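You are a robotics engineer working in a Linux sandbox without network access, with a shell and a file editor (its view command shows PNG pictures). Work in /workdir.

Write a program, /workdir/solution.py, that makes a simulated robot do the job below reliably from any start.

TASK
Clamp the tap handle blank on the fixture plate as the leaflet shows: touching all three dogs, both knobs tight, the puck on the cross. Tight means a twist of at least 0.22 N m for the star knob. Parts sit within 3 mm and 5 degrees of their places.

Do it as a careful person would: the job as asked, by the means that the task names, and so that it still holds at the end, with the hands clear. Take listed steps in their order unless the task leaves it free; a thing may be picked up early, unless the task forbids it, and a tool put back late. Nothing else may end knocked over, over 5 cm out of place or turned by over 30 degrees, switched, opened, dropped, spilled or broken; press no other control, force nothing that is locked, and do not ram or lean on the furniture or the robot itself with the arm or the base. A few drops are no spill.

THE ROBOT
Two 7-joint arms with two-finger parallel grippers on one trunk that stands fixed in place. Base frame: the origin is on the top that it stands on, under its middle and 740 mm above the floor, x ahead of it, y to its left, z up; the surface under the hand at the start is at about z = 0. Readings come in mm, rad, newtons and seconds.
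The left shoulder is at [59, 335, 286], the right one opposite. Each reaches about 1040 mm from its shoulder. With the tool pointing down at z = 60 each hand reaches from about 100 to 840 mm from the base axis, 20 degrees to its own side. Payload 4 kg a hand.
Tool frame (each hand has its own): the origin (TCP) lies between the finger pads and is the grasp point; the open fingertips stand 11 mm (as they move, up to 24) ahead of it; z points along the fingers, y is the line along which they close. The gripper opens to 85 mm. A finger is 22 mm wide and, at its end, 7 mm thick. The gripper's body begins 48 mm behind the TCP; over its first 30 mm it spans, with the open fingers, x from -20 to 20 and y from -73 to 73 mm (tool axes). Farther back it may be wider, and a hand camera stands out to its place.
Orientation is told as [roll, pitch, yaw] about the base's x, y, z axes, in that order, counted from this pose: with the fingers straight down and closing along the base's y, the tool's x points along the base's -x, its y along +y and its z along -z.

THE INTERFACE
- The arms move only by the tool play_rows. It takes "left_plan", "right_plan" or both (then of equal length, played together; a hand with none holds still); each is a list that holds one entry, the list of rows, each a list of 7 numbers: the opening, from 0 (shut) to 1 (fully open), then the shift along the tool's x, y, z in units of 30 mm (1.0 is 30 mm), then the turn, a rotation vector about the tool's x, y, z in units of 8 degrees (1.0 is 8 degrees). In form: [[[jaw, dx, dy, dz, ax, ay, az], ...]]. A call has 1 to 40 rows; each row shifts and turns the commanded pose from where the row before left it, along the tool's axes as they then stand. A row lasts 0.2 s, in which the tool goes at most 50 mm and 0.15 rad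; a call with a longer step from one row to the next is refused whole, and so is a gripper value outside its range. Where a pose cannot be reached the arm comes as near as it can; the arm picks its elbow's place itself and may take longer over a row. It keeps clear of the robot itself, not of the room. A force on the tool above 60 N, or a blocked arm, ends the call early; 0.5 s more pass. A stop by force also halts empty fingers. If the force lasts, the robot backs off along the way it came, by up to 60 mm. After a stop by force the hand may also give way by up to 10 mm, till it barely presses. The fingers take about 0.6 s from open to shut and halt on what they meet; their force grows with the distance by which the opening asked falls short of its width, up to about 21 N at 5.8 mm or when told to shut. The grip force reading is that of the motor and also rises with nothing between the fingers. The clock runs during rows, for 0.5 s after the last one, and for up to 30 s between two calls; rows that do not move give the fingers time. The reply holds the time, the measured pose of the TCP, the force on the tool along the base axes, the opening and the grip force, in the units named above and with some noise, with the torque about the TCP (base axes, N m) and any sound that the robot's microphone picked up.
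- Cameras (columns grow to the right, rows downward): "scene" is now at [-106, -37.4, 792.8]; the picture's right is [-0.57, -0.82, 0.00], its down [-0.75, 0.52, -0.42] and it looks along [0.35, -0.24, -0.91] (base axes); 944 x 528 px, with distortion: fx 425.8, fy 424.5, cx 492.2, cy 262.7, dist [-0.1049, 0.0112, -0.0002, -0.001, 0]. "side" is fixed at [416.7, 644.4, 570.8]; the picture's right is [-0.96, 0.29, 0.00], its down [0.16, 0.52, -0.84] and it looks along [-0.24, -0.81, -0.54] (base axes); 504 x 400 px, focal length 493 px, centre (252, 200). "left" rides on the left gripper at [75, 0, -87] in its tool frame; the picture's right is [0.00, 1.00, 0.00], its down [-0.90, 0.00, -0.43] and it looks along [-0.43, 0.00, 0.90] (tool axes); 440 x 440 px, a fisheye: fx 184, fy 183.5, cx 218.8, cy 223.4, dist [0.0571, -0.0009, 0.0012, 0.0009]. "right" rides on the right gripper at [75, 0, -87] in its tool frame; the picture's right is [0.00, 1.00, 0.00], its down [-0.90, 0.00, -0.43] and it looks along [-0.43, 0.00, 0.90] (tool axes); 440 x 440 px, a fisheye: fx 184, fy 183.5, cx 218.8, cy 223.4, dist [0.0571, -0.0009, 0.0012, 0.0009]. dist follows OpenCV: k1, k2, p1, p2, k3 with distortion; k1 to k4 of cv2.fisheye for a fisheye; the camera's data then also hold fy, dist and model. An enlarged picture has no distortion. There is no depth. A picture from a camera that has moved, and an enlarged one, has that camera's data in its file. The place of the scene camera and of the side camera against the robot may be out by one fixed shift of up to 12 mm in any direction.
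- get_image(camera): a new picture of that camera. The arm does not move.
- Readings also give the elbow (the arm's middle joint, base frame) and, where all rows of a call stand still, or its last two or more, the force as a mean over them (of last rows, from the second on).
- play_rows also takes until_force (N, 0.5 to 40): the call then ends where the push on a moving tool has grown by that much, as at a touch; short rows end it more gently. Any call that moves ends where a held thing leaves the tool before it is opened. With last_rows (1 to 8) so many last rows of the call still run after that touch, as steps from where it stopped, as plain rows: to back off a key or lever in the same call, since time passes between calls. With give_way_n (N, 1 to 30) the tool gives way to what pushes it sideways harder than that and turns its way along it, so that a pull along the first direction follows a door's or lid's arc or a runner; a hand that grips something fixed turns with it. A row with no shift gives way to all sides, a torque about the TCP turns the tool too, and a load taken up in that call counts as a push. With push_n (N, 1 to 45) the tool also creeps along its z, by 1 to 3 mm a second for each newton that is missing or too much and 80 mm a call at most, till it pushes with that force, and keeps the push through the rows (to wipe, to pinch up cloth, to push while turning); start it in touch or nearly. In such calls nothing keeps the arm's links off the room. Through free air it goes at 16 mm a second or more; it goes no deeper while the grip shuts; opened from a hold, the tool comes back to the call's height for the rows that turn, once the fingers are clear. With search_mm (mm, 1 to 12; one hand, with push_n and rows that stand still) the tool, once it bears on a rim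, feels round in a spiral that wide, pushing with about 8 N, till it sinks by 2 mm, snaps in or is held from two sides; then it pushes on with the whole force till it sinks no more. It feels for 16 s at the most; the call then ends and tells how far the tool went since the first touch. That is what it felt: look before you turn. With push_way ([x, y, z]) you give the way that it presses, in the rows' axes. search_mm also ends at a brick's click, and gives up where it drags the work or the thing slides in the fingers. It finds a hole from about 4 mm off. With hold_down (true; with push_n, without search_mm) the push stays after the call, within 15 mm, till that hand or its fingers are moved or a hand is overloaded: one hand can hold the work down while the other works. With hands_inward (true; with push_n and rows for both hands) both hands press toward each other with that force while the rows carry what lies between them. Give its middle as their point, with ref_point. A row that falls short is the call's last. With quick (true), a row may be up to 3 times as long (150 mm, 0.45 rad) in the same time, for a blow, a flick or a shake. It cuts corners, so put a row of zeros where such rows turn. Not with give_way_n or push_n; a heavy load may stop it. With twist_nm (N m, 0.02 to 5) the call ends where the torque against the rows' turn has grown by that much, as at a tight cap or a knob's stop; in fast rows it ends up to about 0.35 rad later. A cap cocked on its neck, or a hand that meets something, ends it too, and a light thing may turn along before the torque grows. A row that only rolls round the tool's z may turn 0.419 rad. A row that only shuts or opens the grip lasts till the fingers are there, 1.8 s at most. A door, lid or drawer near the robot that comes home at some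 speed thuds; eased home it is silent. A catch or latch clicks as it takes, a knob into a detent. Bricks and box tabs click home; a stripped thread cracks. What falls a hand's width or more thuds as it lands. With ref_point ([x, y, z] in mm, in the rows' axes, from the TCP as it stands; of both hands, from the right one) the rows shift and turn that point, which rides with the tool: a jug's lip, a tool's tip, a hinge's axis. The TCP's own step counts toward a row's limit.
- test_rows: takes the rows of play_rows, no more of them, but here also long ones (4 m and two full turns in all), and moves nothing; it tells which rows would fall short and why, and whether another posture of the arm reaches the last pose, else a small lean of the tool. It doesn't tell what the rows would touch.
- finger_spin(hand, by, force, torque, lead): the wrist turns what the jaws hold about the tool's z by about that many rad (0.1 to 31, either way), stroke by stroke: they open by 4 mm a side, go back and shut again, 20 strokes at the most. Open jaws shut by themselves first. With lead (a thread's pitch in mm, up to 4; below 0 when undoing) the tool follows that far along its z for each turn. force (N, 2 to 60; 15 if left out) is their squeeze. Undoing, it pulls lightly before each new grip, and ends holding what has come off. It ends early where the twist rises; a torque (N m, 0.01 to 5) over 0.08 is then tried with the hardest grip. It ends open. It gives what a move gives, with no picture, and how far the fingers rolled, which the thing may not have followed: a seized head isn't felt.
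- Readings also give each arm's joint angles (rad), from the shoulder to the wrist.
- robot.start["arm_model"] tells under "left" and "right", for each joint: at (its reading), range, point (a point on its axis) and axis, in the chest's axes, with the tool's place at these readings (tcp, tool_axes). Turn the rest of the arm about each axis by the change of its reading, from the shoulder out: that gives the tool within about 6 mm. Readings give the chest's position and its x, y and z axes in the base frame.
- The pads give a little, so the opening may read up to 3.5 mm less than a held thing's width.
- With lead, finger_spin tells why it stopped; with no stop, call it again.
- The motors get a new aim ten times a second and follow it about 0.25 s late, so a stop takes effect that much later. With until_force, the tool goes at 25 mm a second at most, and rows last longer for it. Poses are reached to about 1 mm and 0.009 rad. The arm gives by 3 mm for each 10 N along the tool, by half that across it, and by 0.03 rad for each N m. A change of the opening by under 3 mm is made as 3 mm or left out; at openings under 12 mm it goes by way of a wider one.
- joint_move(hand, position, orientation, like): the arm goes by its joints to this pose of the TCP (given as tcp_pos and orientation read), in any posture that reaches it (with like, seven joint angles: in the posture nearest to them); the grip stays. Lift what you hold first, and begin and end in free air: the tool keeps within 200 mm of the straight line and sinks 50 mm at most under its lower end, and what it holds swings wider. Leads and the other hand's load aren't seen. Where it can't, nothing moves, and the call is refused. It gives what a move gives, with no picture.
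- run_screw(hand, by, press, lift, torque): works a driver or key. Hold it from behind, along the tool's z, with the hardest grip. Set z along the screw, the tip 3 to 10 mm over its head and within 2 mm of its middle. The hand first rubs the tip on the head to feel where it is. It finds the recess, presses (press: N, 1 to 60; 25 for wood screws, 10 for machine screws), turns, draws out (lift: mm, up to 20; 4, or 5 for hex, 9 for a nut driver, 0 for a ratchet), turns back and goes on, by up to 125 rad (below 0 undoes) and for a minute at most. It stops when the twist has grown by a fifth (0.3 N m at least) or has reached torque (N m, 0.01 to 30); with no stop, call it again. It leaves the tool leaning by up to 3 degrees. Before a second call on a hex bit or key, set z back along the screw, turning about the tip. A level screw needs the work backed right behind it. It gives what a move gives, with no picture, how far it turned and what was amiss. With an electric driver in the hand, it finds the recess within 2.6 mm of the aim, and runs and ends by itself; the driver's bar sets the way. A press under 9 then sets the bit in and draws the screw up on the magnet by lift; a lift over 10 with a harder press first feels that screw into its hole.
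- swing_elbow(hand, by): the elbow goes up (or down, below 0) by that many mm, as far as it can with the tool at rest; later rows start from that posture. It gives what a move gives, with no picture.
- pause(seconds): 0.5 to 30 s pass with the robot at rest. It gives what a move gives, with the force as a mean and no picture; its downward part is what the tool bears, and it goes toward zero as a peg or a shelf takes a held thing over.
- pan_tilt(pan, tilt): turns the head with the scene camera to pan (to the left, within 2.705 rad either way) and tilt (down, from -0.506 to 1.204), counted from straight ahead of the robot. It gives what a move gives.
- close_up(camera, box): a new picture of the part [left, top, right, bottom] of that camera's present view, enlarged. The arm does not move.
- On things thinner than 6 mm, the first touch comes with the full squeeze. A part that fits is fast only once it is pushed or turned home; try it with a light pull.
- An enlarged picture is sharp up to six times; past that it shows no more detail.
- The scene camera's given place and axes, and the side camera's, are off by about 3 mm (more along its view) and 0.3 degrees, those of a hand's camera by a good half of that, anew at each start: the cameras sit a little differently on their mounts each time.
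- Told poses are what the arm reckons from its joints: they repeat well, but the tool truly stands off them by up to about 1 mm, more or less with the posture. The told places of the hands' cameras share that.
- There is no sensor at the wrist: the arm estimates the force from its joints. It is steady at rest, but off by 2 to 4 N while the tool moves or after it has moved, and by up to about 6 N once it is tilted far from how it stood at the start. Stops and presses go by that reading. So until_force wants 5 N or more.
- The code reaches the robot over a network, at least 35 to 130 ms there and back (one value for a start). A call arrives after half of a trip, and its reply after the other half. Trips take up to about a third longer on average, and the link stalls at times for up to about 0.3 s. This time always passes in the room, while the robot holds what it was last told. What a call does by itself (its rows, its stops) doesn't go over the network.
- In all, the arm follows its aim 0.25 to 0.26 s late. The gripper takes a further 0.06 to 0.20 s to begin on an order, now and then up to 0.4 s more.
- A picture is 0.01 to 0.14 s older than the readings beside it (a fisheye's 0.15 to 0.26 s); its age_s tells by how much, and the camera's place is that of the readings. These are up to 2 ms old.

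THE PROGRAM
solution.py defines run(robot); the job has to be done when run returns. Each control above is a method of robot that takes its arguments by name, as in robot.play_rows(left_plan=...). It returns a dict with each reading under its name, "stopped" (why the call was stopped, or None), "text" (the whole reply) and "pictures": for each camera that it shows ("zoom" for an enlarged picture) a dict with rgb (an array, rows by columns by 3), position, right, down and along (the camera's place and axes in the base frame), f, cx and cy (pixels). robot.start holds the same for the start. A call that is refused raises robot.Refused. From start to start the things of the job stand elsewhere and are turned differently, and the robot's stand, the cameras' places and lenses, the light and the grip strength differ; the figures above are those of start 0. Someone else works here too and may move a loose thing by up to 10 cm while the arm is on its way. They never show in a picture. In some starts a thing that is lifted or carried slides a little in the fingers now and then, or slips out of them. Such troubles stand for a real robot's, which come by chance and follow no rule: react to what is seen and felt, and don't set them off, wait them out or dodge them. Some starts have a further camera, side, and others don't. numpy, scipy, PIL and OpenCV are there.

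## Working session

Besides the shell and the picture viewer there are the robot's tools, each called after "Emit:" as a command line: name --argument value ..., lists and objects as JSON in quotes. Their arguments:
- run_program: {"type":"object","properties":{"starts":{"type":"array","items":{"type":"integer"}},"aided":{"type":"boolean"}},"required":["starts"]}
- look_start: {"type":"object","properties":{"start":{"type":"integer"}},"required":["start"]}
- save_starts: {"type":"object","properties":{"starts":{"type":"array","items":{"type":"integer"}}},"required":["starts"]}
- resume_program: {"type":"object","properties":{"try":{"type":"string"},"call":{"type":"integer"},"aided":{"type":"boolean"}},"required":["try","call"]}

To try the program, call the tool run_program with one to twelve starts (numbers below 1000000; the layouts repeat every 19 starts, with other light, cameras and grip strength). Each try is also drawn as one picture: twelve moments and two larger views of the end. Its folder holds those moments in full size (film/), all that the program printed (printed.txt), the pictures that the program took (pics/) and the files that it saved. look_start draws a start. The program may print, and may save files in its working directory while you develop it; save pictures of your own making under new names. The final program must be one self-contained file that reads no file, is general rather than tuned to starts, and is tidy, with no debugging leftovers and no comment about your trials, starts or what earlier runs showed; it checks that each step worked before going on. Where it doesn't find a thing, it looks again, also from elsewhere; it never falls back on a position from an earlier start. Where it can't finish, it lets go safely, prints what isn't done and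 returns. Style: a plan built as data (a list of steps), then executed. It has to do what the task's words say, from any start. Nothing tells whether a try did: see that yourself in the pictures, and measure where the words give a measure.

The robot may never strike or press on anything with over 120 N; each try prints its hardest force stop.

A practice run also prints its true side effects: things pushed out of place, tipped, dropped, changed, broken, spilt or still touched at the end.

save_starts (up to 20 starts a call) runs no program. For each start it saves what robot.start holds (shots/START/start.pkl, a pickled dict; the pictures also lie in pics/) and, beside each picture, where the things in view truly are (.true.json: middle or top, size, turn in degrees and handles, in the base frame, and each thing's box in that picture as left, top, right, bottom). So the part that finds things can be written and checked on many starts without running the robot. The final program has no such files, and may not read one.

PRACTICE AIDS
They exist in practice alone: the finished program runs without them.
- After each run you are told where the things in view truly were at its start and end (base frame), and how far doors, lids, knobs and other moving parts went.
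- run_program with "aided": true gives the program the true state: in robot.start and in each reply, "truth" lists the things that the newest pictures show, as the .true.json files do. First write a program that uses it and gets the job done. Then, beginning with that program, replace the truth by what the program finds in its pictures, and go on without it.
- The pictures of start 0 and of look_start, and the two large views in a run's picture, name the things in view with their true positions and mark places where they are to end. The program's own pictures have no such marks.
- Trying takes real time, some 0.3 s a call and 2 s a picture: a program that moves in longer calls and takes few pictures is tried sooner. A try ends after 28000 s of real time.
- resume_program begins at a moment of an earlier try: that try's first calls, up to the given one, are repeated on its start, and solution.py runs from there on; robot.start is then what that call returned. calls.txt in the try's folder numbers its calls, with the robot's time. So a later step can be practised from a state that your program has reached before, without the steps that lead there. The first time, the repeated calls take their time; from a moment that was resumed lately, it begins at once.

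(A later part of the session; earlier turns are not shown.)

```bash
cd /workdir; cat src/p6*.py src/p7*.py
```

```text
# ---------------------------------------------------------------- choosing how to hold a thing

FINGER_ROOM = 9.0  # how much wider than a thing the fingers are opened
EASED = shift(z=2.5)  # coming close to what lies below costs less than coming close to what stands beside


@dataclass
class Grips:
    """Ways to hold a kind of thing at one width: tool poses in its frame, with a cost for holding it poorly."""
    width: float
    tools: np.ndarray
    costs: np.ndarray
    exact: bool = True  # whether the thing keeps its pose as the fingers shut


def rate_grips(width, centre, spots, axes, aside, depth):
    """Grips with the tips `depth` past the centre, and which of the spots around the centre their pads bear on."""
    tip = fingertip(width)
    tools = shift(*centre) @ axes @ DOWN @ shift(-aside, 0, depth - tip)
    local = carry(inverse(tools), centre + spots)
    on_pad = (np.abs(local[..., 0]) < 11) & (local[..., 2] < tip)
    contact = on_pad.sum(1) / on_pad.sum(1).max()
    lever = norm(on_pad @ spots) / np.maximum(on_pad.sum(1), 1)
    return tools, np.where(contact > 0.3, 5 * (1 - contact) ** 2 + lever / 6 + np.abs(aside) / 12, np.inf), on_pad


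@functools.cache
def grips_across(kind, max_pitch=180, by_pin=False):
    """Grips that close across a thing's body, or across its pin, pitched from its own upright by up to max_pitch."""
    solid = SOLIDS[kind][by_pin]
    width = 2 * solid.half_x if by_pin else WIDTHS[kind]
    if solid.round:
        pitch, aside, depth, flip = grid(range(-165, 181, 15), range(-9, 10, 3), np.arange(-4.5, 16, 2.5), [0])
        lines = [-8.3, 8.3] if solid.lobe_depth else [0]
    else:
        pitch, aside, depth, flip = grid(range(-40, 41, 8), [0], np.arange(-6, 11, 1.0), range(0, SYMMETRY[kind], 180))
        lines = range(-10, 11, 2)
    half_height = (solid.high - solid.low) / 2
    x, z = grid(lines, np.arange(0.5 - half_height, half_height))
    tools, costs, on_pad = rate_grips(width, np.array([solid.x, 0, solid.low + half_height]), np.c_[x, 0 * x, z],
                                      turn(Y, pitch) @ turn(Z, flip), aside, depth)
    usable = np.isfinite(costs) & (np.abs(pitch) <= max_pitch)
    if solid.lobe_depth:
        usable &= (on_pad.reshape(len(tools), 2, -1).sum(2).min(1) >= 3) & (depth < 9)
    if not solid.round:
        usable &= lowest(tools, gripper_balls(width)) > 1.5
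    if by_pin:
        balls = gripper_balls(width)
        usable &= (solid_distance(SOLIDS[kind][0], carry(tools, balls[:, :3])) - balls[:, 3]).min(1) > 1.5
    return Grips(width, tools[usable], (costs + np.abs(pitch) / 60 + 5 * by_pin)[usable])


@functools.cache
def grips_endwise(kind, skew=0):
    """Grips that close on the two ends of a round thing, or askew to its axis."""
    aside, depth, flip = grid(range(-9, 10, 3), np.arange(2, 11, 2.0), [0, 180])
    axes = turn(X, 90.0) @ turn(Z, float(skew))
    rims = np.vstack([rim for solid in SOLIDS[kind] for rim in rims_of(solid)]) @ axes[:3, :3]
    low, high = rims.min(0), rims.max(0)
    width, centre = (high - low)[1], axes[:3, :3] @ (low + high) / 2
    spots = carry(axes @ turn(X, 90.0), circle(7, 0, 0, 0))
    tools, costs, _ = rate_grips(width, centre, spots, axes @ turn(Z, flip), aside, depth)
    spins, usable = grid(np.arange(0, 15, 15 if skew else 5.0), np.flatnonzero(np.isfinite(costs)))
    return Grips(width, turn(Z, spins) @ tools[usable], costs[usable] + (8 if skew else 3), exact=not skew)


def grips_at(point, facing, width=0, opening=0):
    """Ways to have the fingertips at a point of the plate, with upright sides that face a heading.

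    These sides are the pads if the fingers are to shut to a width, else the edges of the shut fingers.
    """
    lean, flip = grid(range(-30, 31, 15), (0, 180))
    axes = turn(Z, facing) @ turn(X, lean) @ turn(Z, flip + 90 * (width > 0)) @ DOWN @ shift(z=-fingertip(width))
    return Grips(opening, shift(*point) @ shift(z=-lowest(axes, gripper_balls(width)[:8])) @ axes, np.abs(lean) / 15)


def all_grips(kind, askew):
    """The families of grips by which a thing can at least be moved elsewhere."""
    if askew:
        return [grips_endwise(kind, skew) for skew in range(-75, 76, 15) if skew and is_round(kind)]
    return [grips_across(kind), *([grips_endwise(kind)] if is_round(kind) else []),
            *([grips_across(kind, by_pin=True)] if kind in ('dog', 'post', 'knob') else [])]


def alike(kind, pose):
    """The poses of a thing that can't be told from the given one; for a round thing one has a level y."""
    if SYMMETRY[kind] < 60 and tilt(pose) > 1:
        pose = pose @ turn(Z, np.degrees(np.arctan2(pose[2, 1], pose[2, 0])))
    return pose @ turn(Z, np.arange(0, 360, SYMMETRY[kind]))


def backed_off(tools, balls):
    """The poses from which hands come in along their fingers."""
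    return tools @ shift(z=-np.maximum(65, (HIGH - lowest(tools, balls)) / np.maximum(-tools[..., 2, 2], 0.4)))


def cost_of_room(room):
    return np.where(room > 1.5, 0.2 * np.maximum(0, 6 - room) ** 2, np.inf)


class Options:
    """What it costs to have the hand at a thing, for each grip (rows) and each of its like poses (columns)."""

    def __init__(self, arm, thing, pose, grips, opening, roll):
        self.arm, self.thing, self.poses = arm, thing, alike(thing.kind, pose)
        self.open, self.shut = gripper_balls(opening), gripper_balls(grips.width)
        self.rolls = turn(Z, np.arange(30, roll + 1, 30.0))
        self.tools = self.poses @ grips.tools[:, None]
        lean = angle(self.tools[..., :3, 2], -Z)
        usable = (lean < 63) & (lowest(self.tools, self.shut[:8]) > 1.5)
        self.plain, self.cost = np.full((2, *lean.shape), np.inf)
        self.checked = np.zeros(lean.shape, bool)
        if usable.any():
            self.plain[usable] = (lean[usable] / 25) ** 2 + 0.3 * arm.effort(self.tools[usable])
        for failure in arm.failures:
            distance, degrees = apart(self.tools, failure)
            self.plain += (distance < 120) * (4 * (degrees < 25) + 3 * (degrees < 8))
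        for pose in arm.out_of_reach:
            distance, degrees = apart(self.tools, pose)
            self.plain[(distance < 20) & (degrees < 8)] = np.inf
        usable = np.isfinite(self.plain)
        if usable.any():
            room = arm.clearance(np.array([np.eye(4), EASED])[:, None] @ self.tools[usable], self.shut[:8], [thing])
            self.cost[usable] = np.where(room[0] > 1.5, self.plain[usable] + cost_of_room(room[1]), np.inf)

    def check(self, rows):
        """Brings the cost of the best option of each of these grips up to date with the whole way in and out."""
        columns = self.cost[rows].argmin(1)
        fresh = ~self.checked[rows, columns]
        if not fresh.any():
            return
        index = rows[fresh], columns[fresh]
        tools = EASED @ self.tools[index][:, None]
        hover, rolled = backed_off(tools, self.open), tools @ self.rolls
        empty = np.concatenate([tools @ shift(z=-np.array([0, 8, 20, 40])), rolled], 1)
        loaded = shift(z=np.array([0, 15, 40, 90])) @ tools
        stations = np.concatenate([tools, hover, loaded[:, -1:], rolled], 1)
        room = np.min([self.arm.clearance(empty, self.open, [self.thing]).min(1),
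                       self.arm.clearance(loaded, self.shut, [self.thing]).min(1),
                       self.arm.clearance(hover, self.open, [self.thing]).min(1) - 4,
                       self.arm.body_clearance(stations).min(1) * 0.35 + 2], 0)
        joints, reach = self.arm.posture(stations)
        free = (reach.min(1) > 0.04) & (self.arm.link_clearance(joints[:, :3]).min(1) > 5)
        self.cost[index] = np.where(free, self.plain[index] + cost_of_room(room), np.inf)
        self.checked[index] = True

    def sure_cost(self):
        return np.where(self.checked, self.cost, np.inf)


@dataclass
class Move:
    """A way for an arm to take a thing and to set it at a target."""
    cost: float
    arm: Arm
    thing: Thing
    grips: Grips
    opening: float
    grip: np.ndarray  # the tool's pose in the thing's frame
    start: np.ndarray  # the thing's pose now, as this grip counts it
    target: np.ndarray


def plan_move(arm, thing, grips, target=None, room=FINGER_ROOM, roll=0):
    """The cheapest free way to hold a thing where it is and at the target, where the hand can then roll; or None."""
    poses = [pose for pose in (None if thing is arm.held else thing.pose, target) if pose is not None]
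    ends = [Options(arm, thing, pose, grips, grips.width + room, roll * (pose is poses[-1])) for pose in poses]
    for _ in range(40):
        hoped = grips.costs + sum(end.cost.min(1) for end in ends)
        sure = grips.costs + sum(end.sure_cost().min(1) for end in ends)
        if sure.min() <= hoped.min() + 0.4:
            break
        for end in ends:
            end.check(np.argsort(hoped)[:min(30, np.isfinite(hoped).sum())])
    row = sure.argmin()
    if np.isinf(sure[row]):
        return None
    start, target = (end.poses[end.sure_cost()[row].argmin()] for end in (ends[0], ends[-1]))
    return Move(sure[row], arm, thing, grips, grips.width + room, grips.tools[row], start, target)


def cheapest(moves, good_enough=5.0):
    """The first good move, else the cheapest; or None."""
    best = None
    for move in filter(None, moves):
        best = move if best is None or move.cost < best.cost else best
        if best.cost < good_enough:
            break
    return best


# ---------------------------------------------------------------- the robot as a whole

class Cell:
    """The robot, with what it knows of the table. One arm works at a time; the other rests at its side."""

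    def __init__(self, robot):
        self.robot, self.reply = robot, robot.start
        self.world = World()
        self.arms = [Arm(self, side, robot.start) for side in ('left', 'right')]
        for arm in self.arms:
            arm.camera = Camera(self, arm.side, robot.start['pictures'][arm.side], arm)
        self.scene = Camera(self, 'scene', robot.start['pictures']['scene'])
        self.trunk = [Thing('mast', np.eye(4))] + [arm.column for arm in self.arms]

    def call(self, control, **arguments):
        self.reply = getattr(self.robot, control)(**arguments)

    def make_way_for(self, arm):
        """Brings the other arm, or both, to rest."""
        for other in self.arms:
            if other is not arm and not other.resting:
                other.travel(other.rest)

    def arms_for(self, point):
        """The arms, the handier one for a place first."""
        return sorted(self.arms, key=lambda arm: norm((point - arm.shoulder)[:2]) + 450 * arm.resting)

    def turn_head(self, pan):
        self.call('pan_tilt', pan=pan, tilt=1.2)
        self.scene.mount = picture_pose(self.robot.get_image(camera='scene')['pictures']['scene'])

    def view_from_elsewhere(self, arm, point, half_width, earlier=(), height=None, yaw=None, sides=range(0, 360, 30)):
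        """Brings a hand's camera over the point, well away from the earlier views, and takes a picture."""
        self.make_way_for(arm)
        height = height or max(160 + 0.4 * half_width, 1.75 * half_width)
        yaws = np.r_[heading(arm.pose @ DOWN), np.arange(0, 360, 30.0)] if yaw is None else [yaw]
        slant, azimuth, yaws, lean, rise = grid([0.3, 0.5, 0.7], np.radians(sides), yaws, [0, 15, 30, -15], [0, 40, 110])
        eyes = point + (height + rise)[:, None] * np.c_[slant * np.cos(azimuth), slant * np.sin(azimuth), 1 + 0 * slant]
        poses = frame(np.eye(3), eyes) @ turn(unit(np.cross(Z, point - arm.shoulder)), lean) @ turn(Z, yaws) @ DOWN
        poses = poses @ shift(*-origin(arm.camera.mount))
        off_axis = angle((poses @ arm.camera.mount)[:, :3, 2], point - eyes)
        cost = np.maximum(arm.effort(poses), apart(poses, arm.pose)[0] / 200)
        cost += 2 * slant ** 2 + np.abs(lean) / 30 + rise / 20 + np.where(off_axis < 35, (off_axis / 25) ** 2, np.inf)
        for view in earlier:
            cost[angle(eyes - point, view.eye - point) < 30] = np.inf
        balls = arm.balls()
        for index in np.argsort(cost)[:min(400, np.isfinite(cost).sum())]:
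            sight = np.linspace(eyes[index], point, 20)[2:-4]
            in_the_way = norm(sight[:, None] - carry(poses[index], balls[:, :3])) - balls[:, 3]
            if (in_the_way.min(1) > np.linspace(3, 20, len(sight))).all() \
                    and arm.clearance(poses[index], balls, floor=HIGH - 18) > 18 \
                    and self.world.distance_to_things(sight, self.trunk).min() > 0:
                path = arm.route(poses[index])
                if path:
                    arm.go(*path)
                    return arm.camera.look(point, half_width)
        return None


def close_half_width(kind):
    return max(50, EXTENT[kind] - 8)


class Scout:
    """Finds the things, and keeps the knowledge of them up to date."""

    def __init__(self, cell):
        self.cell, self.world = cell, cell.world
        self.unused_overview = None
        self.standard = 1.0  # lowered a little by each search that was in vain

    def overview(self, pan=-0.1):
        """With the arms out of the way: a wide view of the table, and sharper views of its parts."""
        self.cell.make_way_for(None)
        self.cell.turn_head(pan)
        wide = [self.cell.scene.look([330, -100, 0], 720)]
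        sharp = [self.cell.scene.look([x, y, 15], 235) for x in (165, 385) for y in (220, -130, -480)]
        links = [link for arm in self.cell.arms for link in arm.at_rest]
        for view in wide + sharp:
            view.cover_things(self.cell.trunk + links + self.world.all('leaflet'))
        return wide, sharp

    def find_fixture(self, kind, wide, sharp):
        wide = [view.without(self.world.things) for view in wide]
        views, freedom, flips = (wide, SLIDING, [0]) if kind == 'leaflet' else (sharp, LEVEL, [0, 180])
        rated = []
        for guess in sightings(kind, wide)[:3]:
            fit(guess, wide, SLIDING, off=10)
            for flip in flips:
                thing = fit(Thing(kind, guess.pose @ turn(Z, flip)), views, freedom, off=8)
                rated.append((support(thing, views)[0], thing))
        score, thing = best_of(rated)
        if score < CONFIRMED:
            raise Trouble(f'the {kind} was not found')
        return thing

    def survey(self, pan):
        """Finds the plate, the pin board and the leaflet, and trues the cameras on the plate."""
        self.world.things.clear()
        wide, sharp = self.overview(pan)
        for kind in FIXTURES:
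            self.world.add(self.find_fixture(kind, wide, sharp))
        plate, scene = self.world.plate, self.cell.scene
        as_seen = plate.pose
        plate.pose = shift(z=-as_seen[2, 3]) @ as_seen
        for arm in self.cell.arms:
            views = self.calibration_views(arm, origin(plate.pose) + PLATE_TOP * Z)
            place = origin(plate.pose)[:2]
            plate.pose = search('plate', views, [turn(Z, heading(plate.pose))], place - 20, place + 20, [9], 2, 1)[0][1]
            calibrate(plate, views)
            if support(plate, views)[0] < CONFIRMED:
                raise Trouble(f'the {arm.side} camera does not make out the plate')
        change = plate.pose @ inverse(as_seen)
        scene.correction = inverse(scene.mount) @ change @ scene.mount @ scene.correction
        calibrate(plate, sharp + views)
        for thing, views in zip(self.world.things[1:], (sharp, wide)):
            thing.pose = change @ thing.pose
            thing.pose[2, 3] = 0
            fit(thing, views, SLIDING, off=8)
        for view in wide + sharp:
            view.cover_things(self.world.all('leaflet'))
        self.unused_overview = wide, sharp

    def calibration_views(self, arm, point):
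        facing = np.degrees(np.arctan2(*(arm.shoulder - point)[1::-1]))
        views = [self.cell.view_from_elsewhere(arm, point, 120, height=200, yaw=facing + yaw) for yaw in (-70, 0, 70)]
        if not any(views):
            raise Trouble(f'the {arm.side} camera finds no place to look at the plate from')
        return list(filter(None, views))

    def hand_view(self, point, half_width, **choices):
        """A view of a place by whichever hand can take it, in a list."""
        views = (self.cell.view_from_elsewhere(arm, point, half_width, **choices) for arm in self.cell.arms_for(point))
        return list(itertools.islice(filter(None, views), 1))

    def searches(self):
        """Views to look for missing things in, from the likeliest places on: for large things and for small ones."""
        last_place = self.world.lost[-1].centre if self.world.lost else np.array([300.0, 0, 20])
        while self.world.lost:
            thing = self.world.lost.pop()
            if self.world.missing(thing.kind):
                views = self.hand_view(np.r_[thing.centre[:2], 20], min(220, 100 + EXTENT[thing.kind]))
                yield views, views
        (wide, sharp), self.unused_overview = self.unused_overview or self.overview(), None
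        if any(self.world.missing(kind) for kind in PARTS if not is_round(kind)):
            wide = wide + self.hand_view(self.cell.arms[1].shoulder * [1, 1, 0] + [235, -150, 20], 220)
        yield wide, sharp
        places = np.stack(grid([170, 400], [-560, -310, -60, 190, 440], [20]), -1)
        for place in sorted(places, key=lambda place: norm(place - last_place)):
            views = self.hand_view(place, 160)
            yield views, views

    def take_stock(self):
        """Makes sure that the place of every part is known."""
        for thing in list(self.world.lost):
            if self.world.missing(thing.kind) and self.inspect(thing, expected=True):
                self.world.lost.remove(thing)
        searches, inspected = self.searches(), []
        while any(map(self.world.missing, PARTS)):
            large, small = next(searches, (None, None))
            if large is None:
                self.standard *= 0.88
                raise Trouble('not found: ' + ', '.join(filter(self.world.missing, PARTS)))
            for kind in filter(self.world.missing, PARTS):
                views = [view.without(self.world.things) for view in (small if is_round(kind) else large)]
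                guesses = [guess for guess in sightings(kind, views, self.world) if not self.is_taken(guess)]
                for guess in guesses[:self.world.missing(kind) + 2]:
                    if self.world.missing(kind) and not any(other.kind == kind and norm(other.centre - guess.centre) < 8 for other in inspected):
                        inspected.append(guess)
                        self.inspect(guess)
        self.world.lost.clear()
        self.standard = 1.0

    def is_taken(self, thing):
        """Whether a known part is where this one is thought to be."""
        return any(norm(thing.centre - other.centre) < 11 for other in self.world.things if other.kind in PARTS)

    def inspect(self, guess, expected=False):
        """Looks at a place from two sides, and takes in the thing if it is there."""
        half_width, views = close_half_width(guess.kind), []
        for arm in self.cell.arms_for(guess.centre):
            while len(views) < 2 and (view := self.cell.view_from_elsewhere(arm, guess.centre, half_width, views)):
                views.append(view)
        if len(views) < 2:
            return None
        thing = fit(copy.copy(guess), views, LEVEL, self.world)
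        score = support(thing, views, self.world)[0] * expected
        if score < CONVINCING:
            other_score, other = identify(guess, [view.without(self.world.things) for view in views], self.world)
            if other_score > max(1.2 * score, MISTAKABLE.get(guess.kind, CONFIRMED) * self.standard):
                thing = other
            elif score < 0.3:
                return None
        if self.is_taken(thing):
            return None
        self.world.add(thing)
        for blank in self.world.all('blank'):
            if thing.kind == 'puck' and norm(thing.centre - blank.centre) < 30:
                seen = fit(copy.copy(blank), views, LEVEL, self.world.without(blank), off=3)
                thing.pose = blank.pose @ inverse(seen.pose) @ thing.pose
        return thing

    def follow_plate(self, view):
        """Corrects the place of the plate, and with it that of all that stands on it, if a view shows it well."""
        plate, others = self.world.plate, self.world.without(self.world.plate)
        fits = [fit(copy.copy(plate), [view], SLIDING, others, off) for off in (2, 8)]
        score, seen = best_of((support(seen, [view], others)[0], seen) for seen in fits)
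        if score < 0.25 or angle(view.pose[:3, 2], -Z) > 55:
            return
        before, plate.pose = inverse(plate.pose), seen.pose
        for thing in others.things:
            if thing.kind in PARTS and solid_distance(SOLIDS['plate'][0], carry(before, thing.centre[None] * [1, 1, 0]) + Z) < 0:
                thing.pose = plate.pose @ before @ thing.pose

    def locate(self, thing, place):
        """Finds a flat part anew that lies near its place on the plate; tells how far off it is, in mm and degrees."""
        views = self.hand_view(thing.centre, close_half_width(thing.kind))
        if views:
            self.follow_plate(views[0])
            place = self.world.plate.pose @ place
            centre, rests = Thing(thing.kind, place).centre, turn(Z, heading(place) + np.arange(-12, 13.0))
            thing.pose = search(thing.kind, views, rests, centre[:2] - 25, centre[:2] + 25, centre[2:], 1.5, 1)[0][1]
            if support(fit(thing, views, SLIDING, self.world), views, self.world)[0] > 0.2:
                return apart(thing.pose, place)
        self.world.forget(thing)
        raise Trouble(f'the {thing.kind} is not to be seen at its place')

    def gap(self, part, dog):
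        """Measures in a close view along a long part's side how far it is from the top of a dog, which may lean."""
        x, y, _ = origin(inverse(part.pose) @ dog.pose)
        outward = np.sign(y) * Y if abs(x) < SOLIDS[part.kind][0].half_x else np.sign(x) * X
        along = heading(part.pose) + 90 * outward[0]
        views = self.hand_view(dog.centre - 14 * part.pose[:3, :3] @ outward, 42, sides=(along, along + 180))
        if not views:
            raise Trouble('there is no place to look at the dogs from')
        seen = [fit(copy.copy(thing), views, SLIDING, self.world.without(thing)) for thing in (part, dog)]
        place = origin(inverse(seen[0].pose) @ seen[1].pose) * [1, 1, 0] + Z
        return solid_distance(SOLIDS[part.kind][0], place[None])[0] - WIDTHS['dog'] / 2

    def review(self, views, thing=None):
        """Forgets the parts that are missing from views, and corrects the place of the one that they are aimed at."""
        for part in [other for other in self.world.things if other.kind in PARTS]:
            others = self.world.without(part)
            if part is thing:
                fit(part, views, SLIDING, others)
            score, share = support(part, views, others)
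            if share > 0.7 and score < 0.3:
                if part is thing or support(fit(copy.copy(part), views, SLIDING, others, off=3), views, others)[0] < 0.2:
                    self.world.forget(part)
```

```bash
cd /workdir; cat src/p8*.py src/p9*.py
```

```text
# ---------------------------------------------------------------- the steps of the job

@dataclass(frozen=True, eq=False)
class Step:
    """What to do, with which kind of thing, and where: in the plate's frame, whose z = 0 is the table."""
    action: str
    kind: str
    place: tuple = (0, 0, 0)
    heading: float = 0.0

    @property
    def pose(self):
        return shift(*self.place) @ turn(Z, self.heading)

    def __str__(self):
        return f'{self.action} the {self.kind} at {self.place[:2]}'


ENTRY = {'dog': 13.5, 'post': 13.5, 'bar': 20.0}  # how far a part slides into its hole or onto its stud
SHORT_OF_DOGS = shift(6, -4)  # where long parts are set down, to be pushed home afterwards
PLAY = {'strip': 25, 'blank': 25, 'puck': 1.8}  # how far from its place a part may be seen; 6 in a hole or on a stud
MAX_GAP = 0.5  # between the blank and a dog
FLUSH = PLATE_TOP + 3  # the height of fingertips that bear on both the strip and the blank
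SHOVES = [((-125, 18), 0), ((24, -27.5), 90), ((125, 0), 180)]  # where on a long part, and toward which heading
STUD_TOP, THREAD_PITCH = 70.0, 1.25
SNUG_TWIST, FINAL_TWIST = 0.25, 0.4  # N m
PARKING_SPOTS = [(22.5, -42.5), (-22.5, -42.5), (0, -74), (0, -36), (22.5, -76), (-22.5, -76), (135, -42.5), (-135, -42.5)]
PARKING_RESTS = {  # pegs are laid down; a puck or knob that is let go of at a slant falls upright
    'dog': attitudes((90,), 45), 'post': attitudes((90,), 45), 'bar': turn(Z, np.array([0, 180, 90, 270.0])),
    'puck': attitudes((0, 20, 38, 55, 90, 180), 90), 'knob': attitudes((0, 20, 38, 55, 90, 180), 90),
}


class Worker:
    """Carries the steps out. Whether a part is in its place is always judged by where it was last seen."""

    def __init__(self, cell, plan):
        self.cell, self.world, self.plan = cell, cell.world, plan
        self.scout = Scout(cell)
        self.finished = set()  # the steps whose result can't be told from a part's place
        self.tries = Counter()

    # the state of the job

    def place_of(self, step):
        return self.world.plate.pose @ step.pose

    def occupant(self, step):
        """The part that sits at a step's place, or None."""
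        for thing in self.world.all(step.kind):
            x, y, z = origin(inverse(self.place_of(step)) @ thing.pose)
            askew = apart(alike(thing.kind, thing.pose), self.place_of(step))[1].min()
            if np.hypot(x, y) < PLAY.get(step.kind, 6) and -3.5 < z < (10.5 if step.kind == 'knob' else 3.5) \
                    and tilt(thing.pose) < (8 if step.kind == 'dog' else 4) and (is_round(step.kind) or askew < 13):
                return thing
        return None

    def open_places(self, kind):
        return [step for step in self.plan if (step.action, step.kind) == ('put', kind) and not self.is_done(step)]

    def loose(self):
        placed = [self.occupant(step) for step in self.plan if step.action == 'put']
        return [thing for thing in self.world.things if thing.kind in PARTS and thing not in placed]

    def is_done(self, step):
        return self.occupant(step) is not None if step.action == 'put' else step in self.finished

    def gaps(self, step):
        """How far the blank is from each of the three dogs."""
        dog_steps = [other for other in self.plan if other.kind == 'dog']
        for dog_step in dog_steps:
            self.occupant(dog_step).pose = self.place_of(dog_step)
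        return np.array([self.scout.gap(self.occupant(step), self.occupant(dog_step)) for dog_step in dog_steps])

    # handling

    def approach(self, move):
        """Brings the fingers down at a thing, after a last look at it; tells the pose that they are meant to have."""
        arm, thing = move.arm, move.thing
        grip = inverse(thing.pose) @ move.start @ move.grip
        self.cell.make_way_for(arm)
        arm.opening = move.opening
        arm.travel(backed_off(thing.pose @ grip, arm.balls()))
        if thing is self.world.plate:
            self.scout.follow_plate(arm.camera.look(origin(thing.pose @ grip), 110))
        else:
            self.last_look(arm.camera, thing)
        goal = thing.pose @ grip
        if not arm.can_follow(goal, shift(z=HIGH) @ goal):
            arm.out_of_reach.append(goal)
            arm.fail(goal, f'the {arm.side} hand cannot get at the {thing.kind} this way')
        if arm.feel(goal @ shift(z=-25)) > 4 or arm.feel(goal) > 3:
            if thing.kind in PARTS:
                self.world.forget(thing)
            arm.fail(goal, f'the fingers met something on their way to the {thing.kind}')
        return goal

    def last_look(self, camera, thing):
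        before, along = thing.centre, thing.pose[:3, 0]
        toward_end = np.sign((origin(camera.pose) - before) @ along) * max(0, SOLIDS[thing.kind][0].half_x - 60)
        view = camera.look(before + toward_end * along, close_half_width(thing.kind) - abs(toward_end) / 2)
        self.scout.review([view], thing)
        if self.world.lost or norm(thing.centre - before) > 3.5:
            raise Trouble(f'something has moved at the {thing.kind}')

    def reach(self, grips):
        """Brings the fingers of a hand down at a point of the plate; tells the arm and the pose it is meant to have."""
        plate = self.world.plate
        move = cheapest(plan_move(arm, plate, grips, room=0) for arm in self.cell.arms_for(origin(plate.pose @ grips.tools[0])))
        if move is None:
            raise Trouble('there is no room for the fingers on the plate')
        return move.arm, self.approach(move)

    def shove(self, step, spot, facing):
        """Pushes the strip and what lies on it with the edge of the shut fingers, to a little past their place."""
        thing, place, way = self.occupant(step), self.place_of(step), turn(Z, facing)[:3, 0]
        off = origin(inverse(place) @ thing.pose @ shift(*spot) - shift(*spot))
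        stroke = 7 + max(0, -off @ way)
        start = np.r_[np.add(step.place[:2], spot), FLUSH] - (11 + stroke) * way
        arm, pose = self.reach(grips_at(start, facing))
        arm.feel(shift(*(stroke + 2) * place[:3, :3] @ way) @ pose, force=8)
        thing.pose = place @ shift(*(off - (off @ way) * way))
        arm.go(pose)
        self.withdraw(arm)

    def pinch(self, point, facing, width):
        """Shuts the fingers at a point of the plate and opens them again, which squares what lies between them."""
        arm, pose = self.reach(grips_at(point, facing, width, width + 22))
        arm.settle(pose)
        arm.set_opening(0)
        squared = abs(arm.width - width) < 4
        arm.set_opening(width + 12)
        self.withdraw(arm)
        if not squared:
            raise Trouble('the fingers did not close on what they were to square')

    def shut_on(self, move):
        arm = move.arm
        arm.set_opening(0)
        if not (move.grips.width - 4.5 if move.grips.exact else 6) < arm.width < move.grips.width + 4.5:
            arm.fail(arm.pose, f'the fingers closed to {arm.width:.0f} mm, which is not the width of the {move.thing.kind}')

    def pick(self, move):
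        arm, thing = move.arm, move.thing
        start = inverse(thing.pose) @ move.start
        self.approach(move)
        x, _, z = origin(inverse(arm.pose) @ thing.pose @ start) - origin(inverse(move.grip))
        self.world.forget(thing)
        self.shut_on(move)
        self.world.lost.remove(thing)
        self.finished -= {step for step in self.finished if (step.action, step.kind) == ('snug', thing.kind)}
        arm.held, arm.hold, arm.held_width = thing, shift(x, 0, z) @ inverse(move.grip), move.grips.width
        if arm.feel(shift(z=15) @ arm.pose, force=12) > 5:
            arm.give_up_load()
            arm.fail(arm.pose, f'the {thing.kind} is stuck')
        arm.go(shift(z=max(15, HIGH - lowest(arm.pose, arm.balls()))) @ arm.pose)

    def check_hold(self, arm):
        """Looks whether the load has slid or turned in the fingers."""
        kind, tool = arm.held.kind, arm.pose
        resting = Thing(kind, tool @ arm.hold)
        point = origin(tool @ shift(x=100, z=15)) if kind in ('strip', 'blank') else resting.centre
        views = [arm.camera.look(point, min(70, EXTENT[kind] + 5))]
        freedom = np.zeros((4, 6))
        freedom[:3, :3], freedom[3, 3:] = tool[:3, :3].T, tool[:3, 1]
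        rated = []
        for drop, swing, turns in [(0, 0, False), *itertools.product((0, 4, 8), (0, -12, 12), [True])]:
            pose = shift(z=-drop) @ tool @ shift(z=15) @ turn(Y, swing) @ shift(z=-15) @ arm.hold
            thing = fit(Thing(kind, pose), views, freedom[:3 + turns])
            rated.append((support(thing, views)[0] * (1 if turns else 1.2), thing))
        score, thing = best_of(rated)
        aside = (thing.centre - resting.centre) @ tool[:3, 1]
        hold = shift(y=-aside) @ inverse(tool) @ thing.pose
        distance, degrees = apart(hold, arm.hold)
        if score > 0.3 and (distance > 4 or degrees > 3):
            arm.hold = hold

    def aim(self, arm, target, entry=0):
        """Carries the load to right above the target; tells the tool's pose that brings it there."""
        plate, balls = self.world.plate, arm.balls()
        on_plate = inverse(plate.pose) @ target
        goal = target @ inverse(arm.hold)
        arm.travel(shift(z=max(entry + 15, HIGH - lowest(goal, balls))) @ goal)
        self.check_hold(arm)
        view = arm.camera.look(origin(target), 110)
        view.cover_things([Thing(arm.held.kind, arm.pose @ arm.hold)])
        self.scout.follow_plate(view)
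        goal = plate.pose @ on_plate @ inverse(arm.hold)
        arm.go(shift(z=origin(arm.pose - goal)[2]) @ goal)
        return goal

    def lower(self, arm, target, entry=0):
        """Carries the load over the target and lowers it; tells how far above the target it came to rest."""
        goal = self.aim(arm, target, entry)
        if arm.feel(shift(z=entry + 6) @ goal) < 4:
            arm.go(shift(z=entry + 4) @ goal)
            arm.feel(goal, beyond=-4 * Z, force=6)
        return origin(arm.pose - goal)[2]

    def feel_for_hole(self, arm):
        """Presses down and feels round till the load sinks; tells how far it sank."""
        before = arm.pose
        arm.play([arm.row()] * 3, push_n=10, search_mm=4, push_way=arm.own_axes(-Z))
        return origin(before - arm.pose)[2]

    def start_thread(self, arm):
        """Turns a knob on by a good quarter and pulls at it; tells whether its stud holds it."""
        arm.roll(100, THREAD_PITCH)
        turned = arm.pose
        arm.play(arm.rows([shift(z=6) @ turned], step=2) + [arm.row()], until_force=9)
        if origin(arm.pose - turned)[2] < 2.5:
            return True
        arm.feel(turned, force=6)
        arm.roll(-100, THREAD_PITCH)
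        return False

    def seat(self, arm, target):
        """Brings the load to where it can be let go of at the target; tells whether it got there."""
        entry = ENTRY.get(arm.held.kind, 0)
        left = self.lower(arm, target, entry)
        if arm.held.kind == 'knob':
            return left < 8 and (self.start_thread(arm) or self.feel_for_hole(arm) < 6 and self.start_thread(arm))
        if entry and 3 < left < entry + 5:
            left -= self.feel_for_hole(arm)
        return left < max(4, entry - 6)

    def release(self, arm):
        """Lets go of the load, draws the hand back and looks at where the thing has come to lie."""
        thing = arm.give_up_load()
        arm.set_opening(arm.held_width + FINGER_ROOM)
        self.withdraw(arm)
        if self.scout.inspect(levelled(thing) if tilt(thing.pose) < 10 else thing, expected=tilt(thing.pose) < 10):
            self.world.lost.remove(thing)

    def withdraw(self, arm):
        """Draws a hand back along its fingers, and away from the robot's body if that bars the way."""
        if lowest(arm.pose, arm.balls()) < HIGH - 5:
            path = np.array([arm.pose @ shift(z=-20), backed_off(arm.pose, arm.balls())])
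            if arm.body_clearance(path).min() < 15 and not arm.can_follow(*path):
                away = min((origin(arm.pose - part.pose) * [1, 1, 0] for part in self.cell.trunk), key=norm)
                path = shift(*np.outer(unit(away), [6, 30])) @ path
            arm.go(*path)

    def target_of(self, step):
        """Where a step's part is set down."""
        if step.kind == 'knob':
            return shift(z=STUD_TOP - 1 - step.place[2]) @ self.place_of(step)
        return self.place_of(step) @ SHORT_OF_DOGS if step.kind in ('strip', 'blank') else self.place_of(step)

    def direct_move(self, thing, step):
        """A move that brings a part straight to its place; a knob is held upright, so that it can be turned."""
        grips, roll = (grips_across('knob', 0), 120) if thing.kind == 'knob' else (grips_across(thing.kind), 0)
        target = self.target_of(step)
        arms = self.cell.arms_for((thing.centre + origin(target)) / 2)
        return cheapest(plan_move(arm, thing, grips, target, roll=roll) for arm in arms)

    def is_free(self, kind, pose, things, room):
        balls = carry_balls(pose, balls_of(kind))
        return (World(things).distance_to_things(balls[:, :3]) - balls[:, 3]).min() > room

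    def parking_poses(self, thing):
        """Poses in which a part can be left on spots of the plate that are free and stay so, the best first."""
        others = [other for other in self.world.things if other is not thing and other is not self.world.plate]
        others += [Thing(kind, self.target_of(step)) for kind in PARTS if kind != thing.kind for step in self.open_places(kind)]
        rims = np.vstack([rim for solid in SOLIDS[thing.kind] for rim in rims_of(solid)])
        for rest in PARKING_RESTS.get(thing.kind, ()):
            rest = rest @ shift(*-Thing(thing.kind, np.eye(4)).centre)
            rest = shift(z=PLATE_TOP - carry(rest, rims)[:, 2].min()) @ rest
            poses = (self.world.plate.pose @ shift(*spot) @ rest for spot in PARKING_SPOTS)
            yield from itertools.islice((pose for pose in poses if self.is_free(thing.kind, pose, others, 12)), 2)

    def parking_move(self, thing, askew):
        """A move that leaves a part where it is easier to take for its own step; or None."""
        step = self.open_places(thing.kind)[0]
        takes = sorted(((move.cost, arm, grips) for arm in self.cell.arms for grips in all_grips(thing.kind, askew)
                        if (move := plan_move(arm, thing, grips))), key=lambda take: take[0])
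        fallback = None
        for pose in self.parking_poses(thing) if takes else ():
            onward = self.direct_move(Thing(thing.kind, pose), step) if tilt(pose) < 1 or thing.kind in ENTRY else True
            if onward or fallback is None:
                move = cheapest((plan_move(arm, thing, grips, pose) for _, arm, grips in takes), takes[0][0] + 5)
                if move and onward:
                    return move
                fallback = fallback or move
        return fallback

    def choose(self, things, step):
        """The move for a step; of the last two parts of a kind it leaves one that can be brought to the other place."""
        moves = (self.direct_move(thing, step) for thing in sorted(things, key=lambda thing: round(tilt(thing.pose) / 20)))
        if len(things) == 2 and step.kind in ('bar', 'knob'):
            moves = list(moves)
            for move in filter(None, moves):
                other = things[things[0] is move.thing]
                move.cost += 10 * (self.direct_move(other, self.open_places(step.kind)[1]) is None)
        return cheapest(moves)

    def park_one(self, things):
        """Moves the first of these things that can be moved to a parking spot."""
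        move = next(filter(None, (self.parking_move(thing, askew) for askew in (False, True) for thing in things)), None)
        if move is None:
            self.world.forget(things[0])
            raise Trouble(f'there is no way to take the {things[0].kind}')
        self.pick(move)
        self.lower(move.arm, move.target)
        self.release(move.arm)

    # actions

    def survey(self, step):
        self.scout.survey(pan=(-0.1, 0.15, -0.35)[self.tries[step] % 3])
        self.finished.add(step)

    def put(self, step):
        loose = self.loose()
        things = [thing for thing in loose if thing.kind == step.kind]
        in_the_way = [thing for thing in loose if thing not in things
                      and not self.is_free(step.kind, self.target_of(step), [thing], 5)]
        if in_the_way:
            return self.park_one(in_the_way)
        move = self.choose(things, step)
        if move is None:
            near = [other for other in loose if min(norm(other.centre - thing.centre) for thing in things) < 70]
            return self.park_one(sorted(near, key=lambda thing: thing.kind != step.kind))
        arm = move.arm
        self.pick(move)
        for _ in range(3):
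            if self.seat(arm, move.target):
                return self.release(arm)
            arm.go(shift(z=max(5, HIGH - lowest(arm.pose, arm.balls()))) @ arm.pose)
        arm.fail(arm.pose, f'the {step.kind} does not go into its place')

    def snug(self, step):
        """Looks whether a long part is at the dogs, and pushes it there if it is not.

        The dogs sit loosely and would lean if the blank were pushed against them. The strip meets them at their feet,
        so the fingers always bear on both parts, and leave the blank flush with the strip.
        """
        leeway = 0.1 * self.tries[step]
        near = self.scout.locate(self.occupant(step), step.pose)[0] < 1.5 + 2 * leeway
        wide = near and step.kind == 'blank' and self.gaps(step) > MAX_GAP + leeway
        if near and not np.any(wide):
            return self.finished.add(step)
        for spot, facing in SHOVES if near and wide[0] and leeway else SHOVES[1:]:
            self.shove(step, spot, facing)
        self.pinch((22, step.place[1] + 1.2, FLUSH), 90, WIDTHS[step.kind])

    def square(self, step):
        """Looks whether a bar lies square to the blank, and turns it by its heel if it does not."""
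        if self.scout.locate(self.occupant(step), step.pose)[1] < 2.5:
            return self.finished.add(step)
        self.pinch(origin(step.pose @ shift(-44, 0, 2)), 0, WIDTHS['bar'])

    def look_again(self, thing, expected):
        self.world.things.remove(thing)
        found = self.scout.inspect(Thing(thing.kind, expected), expected=True)
        if not found:
            self.world.lost.append(thing)
        return found

    def reach_knob(self, step):
        """Brings the fingers down round a knob; tells the move and by how many degrees the hand can then roll."""
        knob = self.occupant(step)
        for stroke in (240, 180, 120, 60):
            if move := cheapest(plan_move(arm, knob, grips_across('knob', 0), room=13, roll=stroke)
                                for arm in self.cell.arms_for(knob.centre)):
                self.approach(move)
                return move, stroke
        raise Trouble('there is no room to turn the knob')

    def loosen(self, step):
        self.finished.discard(step)
        move, stroke = self.reach_knob(step)
        for _ in range(-(-180 // stroke)):
            move.arm.roll(stroke)
            self.shut_on(move)
            move.arm.roll(-stroke, THREAD_PITCH)
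            move.arm.set_opening(move.opening)
        self.withdraw(move.arm)

    def tighten(self, step):
        """Screws a knob down, stroke by stroke, till it takes the twist."""
        move, stroke = self.reach_knob(step)
        arm, knob, tight = move.arm, move.thing, False
        first = heading(arm.pose)

        def turned():
            return (first - heading(arm.pose) + 30) % 360 - 30

        for _ in range(12 * 360 // stroke):
            self.shut_on(move)
            if arm.roll(stroke - turned(), THREAD_PITCH, twist_nm=SNUG_TWIST):
                arm.set_opening(move.opening)
                self.shut_on(move)
                tight = 'torque' in (arm.roll(30, THREAD_PITCH, step=1.2, twist_nm=FINAL_TWIST) or '')
            arm.set_opening(move.opening)
            if tight:
                break
            arm.roll(-60 * ((turned() + 5) // 60))
        expected = shift(*origin(self.place_of(step))) @ turn(Z, heading(arm.pose @ inverse(move.grip)))
        self.withdraw(arm)
        knob = self.look_again(knob, expected)
        if not (tight and knob and abs(origin(knob.pose - expected)[2]) < 3):
            raise Trouble('the knob is not tight on its bar')
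        self.finished.add(step)

    def verify(self, step):
        """Measures whether the clamped blank still touches the dogs; if not, the clamping is undone to be done over."""
        if (self.gaps(step) < 2 * MAX_GAP + 0.2 * self.tries[step]).all():
            return self.finished.add(step)
        self.finished -= {other for other in self.plan if other.action == 'square' or other.kind == 'blank'}
        for other in self.plan:
            if other.action == 'tighten':
                self.loosen(other)

    def check(self, step):
        """Draws the hands clear and looks once more at all the parts."""
        self.scout.review(self.scout.overview()[1])
        if not self.world.lost:
            self.finished.add(step)

    def recover(self):
        """After trouble: sets down what is held, opens the fingers and draws the hands back."""
        for arm in self.cell.arms:
            if arm.held:
                self.put_aside(arm)
            elif arm.opening == 0:
                arm.set_opening(arm.width + FINGER_ROOM)
            self.withdraw(arm)

    def put_aside(self, arm):
        thing = arm.held
        if lowest(arm.pose, arm.balls()) > HIGH - 25:
            grips = Grips(arm.held_width, inverse(arm.hold)[None], np.zeros(1))
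            poses = itertools.chain(self.parking_poses(thing), [thing.pose])
            move = next(filter(None, (plan_move(arm, thing, grips, pose) for pose in poses)), None)
            if move:
                self.lower(arm, move.target)
            else:
                arm.feel(shift(z=-lowest(arm.pose, arm.balls())) @ arm.pose)
        self.release(arm)


# ---------------------------------------------------------------- the plan

STOCK_PLACE = (-2.4, 34.9)  # the middle of a long part that touches all three dogs
PLAN = [
    Step('survey', 'plate'),
    *(Step('put', 'dog', (*hole, 18)) for hole in ((-135, 25), (-45, 70), (90, 70))),
    Step('put', 'strip', (*STOCK_PLACE, 18)),
    Step('snug', 'strip', (*STOCK_PLACE, 18)),
    Step('put', 'blank', (*STOCK_PLACE, 26)),
    Step('snug', 'blank', (*STOCK_PLACE, 26)),
    *(Step('put', 'post', (u, -65, 18)) for u, _ in STUDS),
    *(Step('put', 'bar', (*stud, 50), heading=90) for stud in STUDS),
    *(Step('put', 'knob', (*stud, 62)) for stud in STUDS),
    Step('snug', 'blank', (*STOCK_PLACE, 26)),
    *(Step('square', 'bar', (*stud, 50), heading=90) for stud in STUDS),
    *(Step('tighten', 'knob', (*stud, 62)) for stud in STUDS),
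    Step('verify', 'blank', (*STOCK_PLACE, 26)),
    Step('put', 'puck', (*STOCK_PLACE, 50)),
    Step('check', 'plate'),
]
MAX_TRIES = 12


def run(robot):
    worker = Worker(Cell(robot), PLAN)
    troubles = (Trouble, robot.Refused)

    def undone():
        return [step for step in PLAN if not worker.is_done(step)]

    while undone() and max(worker.tries.values(), default=0) < MAX_TRIES:
        step = undone()[0]
        try:
            worker.recover()
            if step.action != 'survey':
                worker.scout.take_stock()
                step = undone()[0]
            getattr(worker, step.action)(step)
        except troubles as trouble:
            print(f'Trouble with "{step}": {trouble}')
        worker.tries[step] += 1
    try:
        worker.recover()
        worker.cell.make_way_for(None)
    except troubles as trouble:
        print(f'Trouble on the way to rest: {trouble}')
    print('Not done: ' + '; '.join(map(str, undone())) if undone() else 'The blank is clamped.')
```

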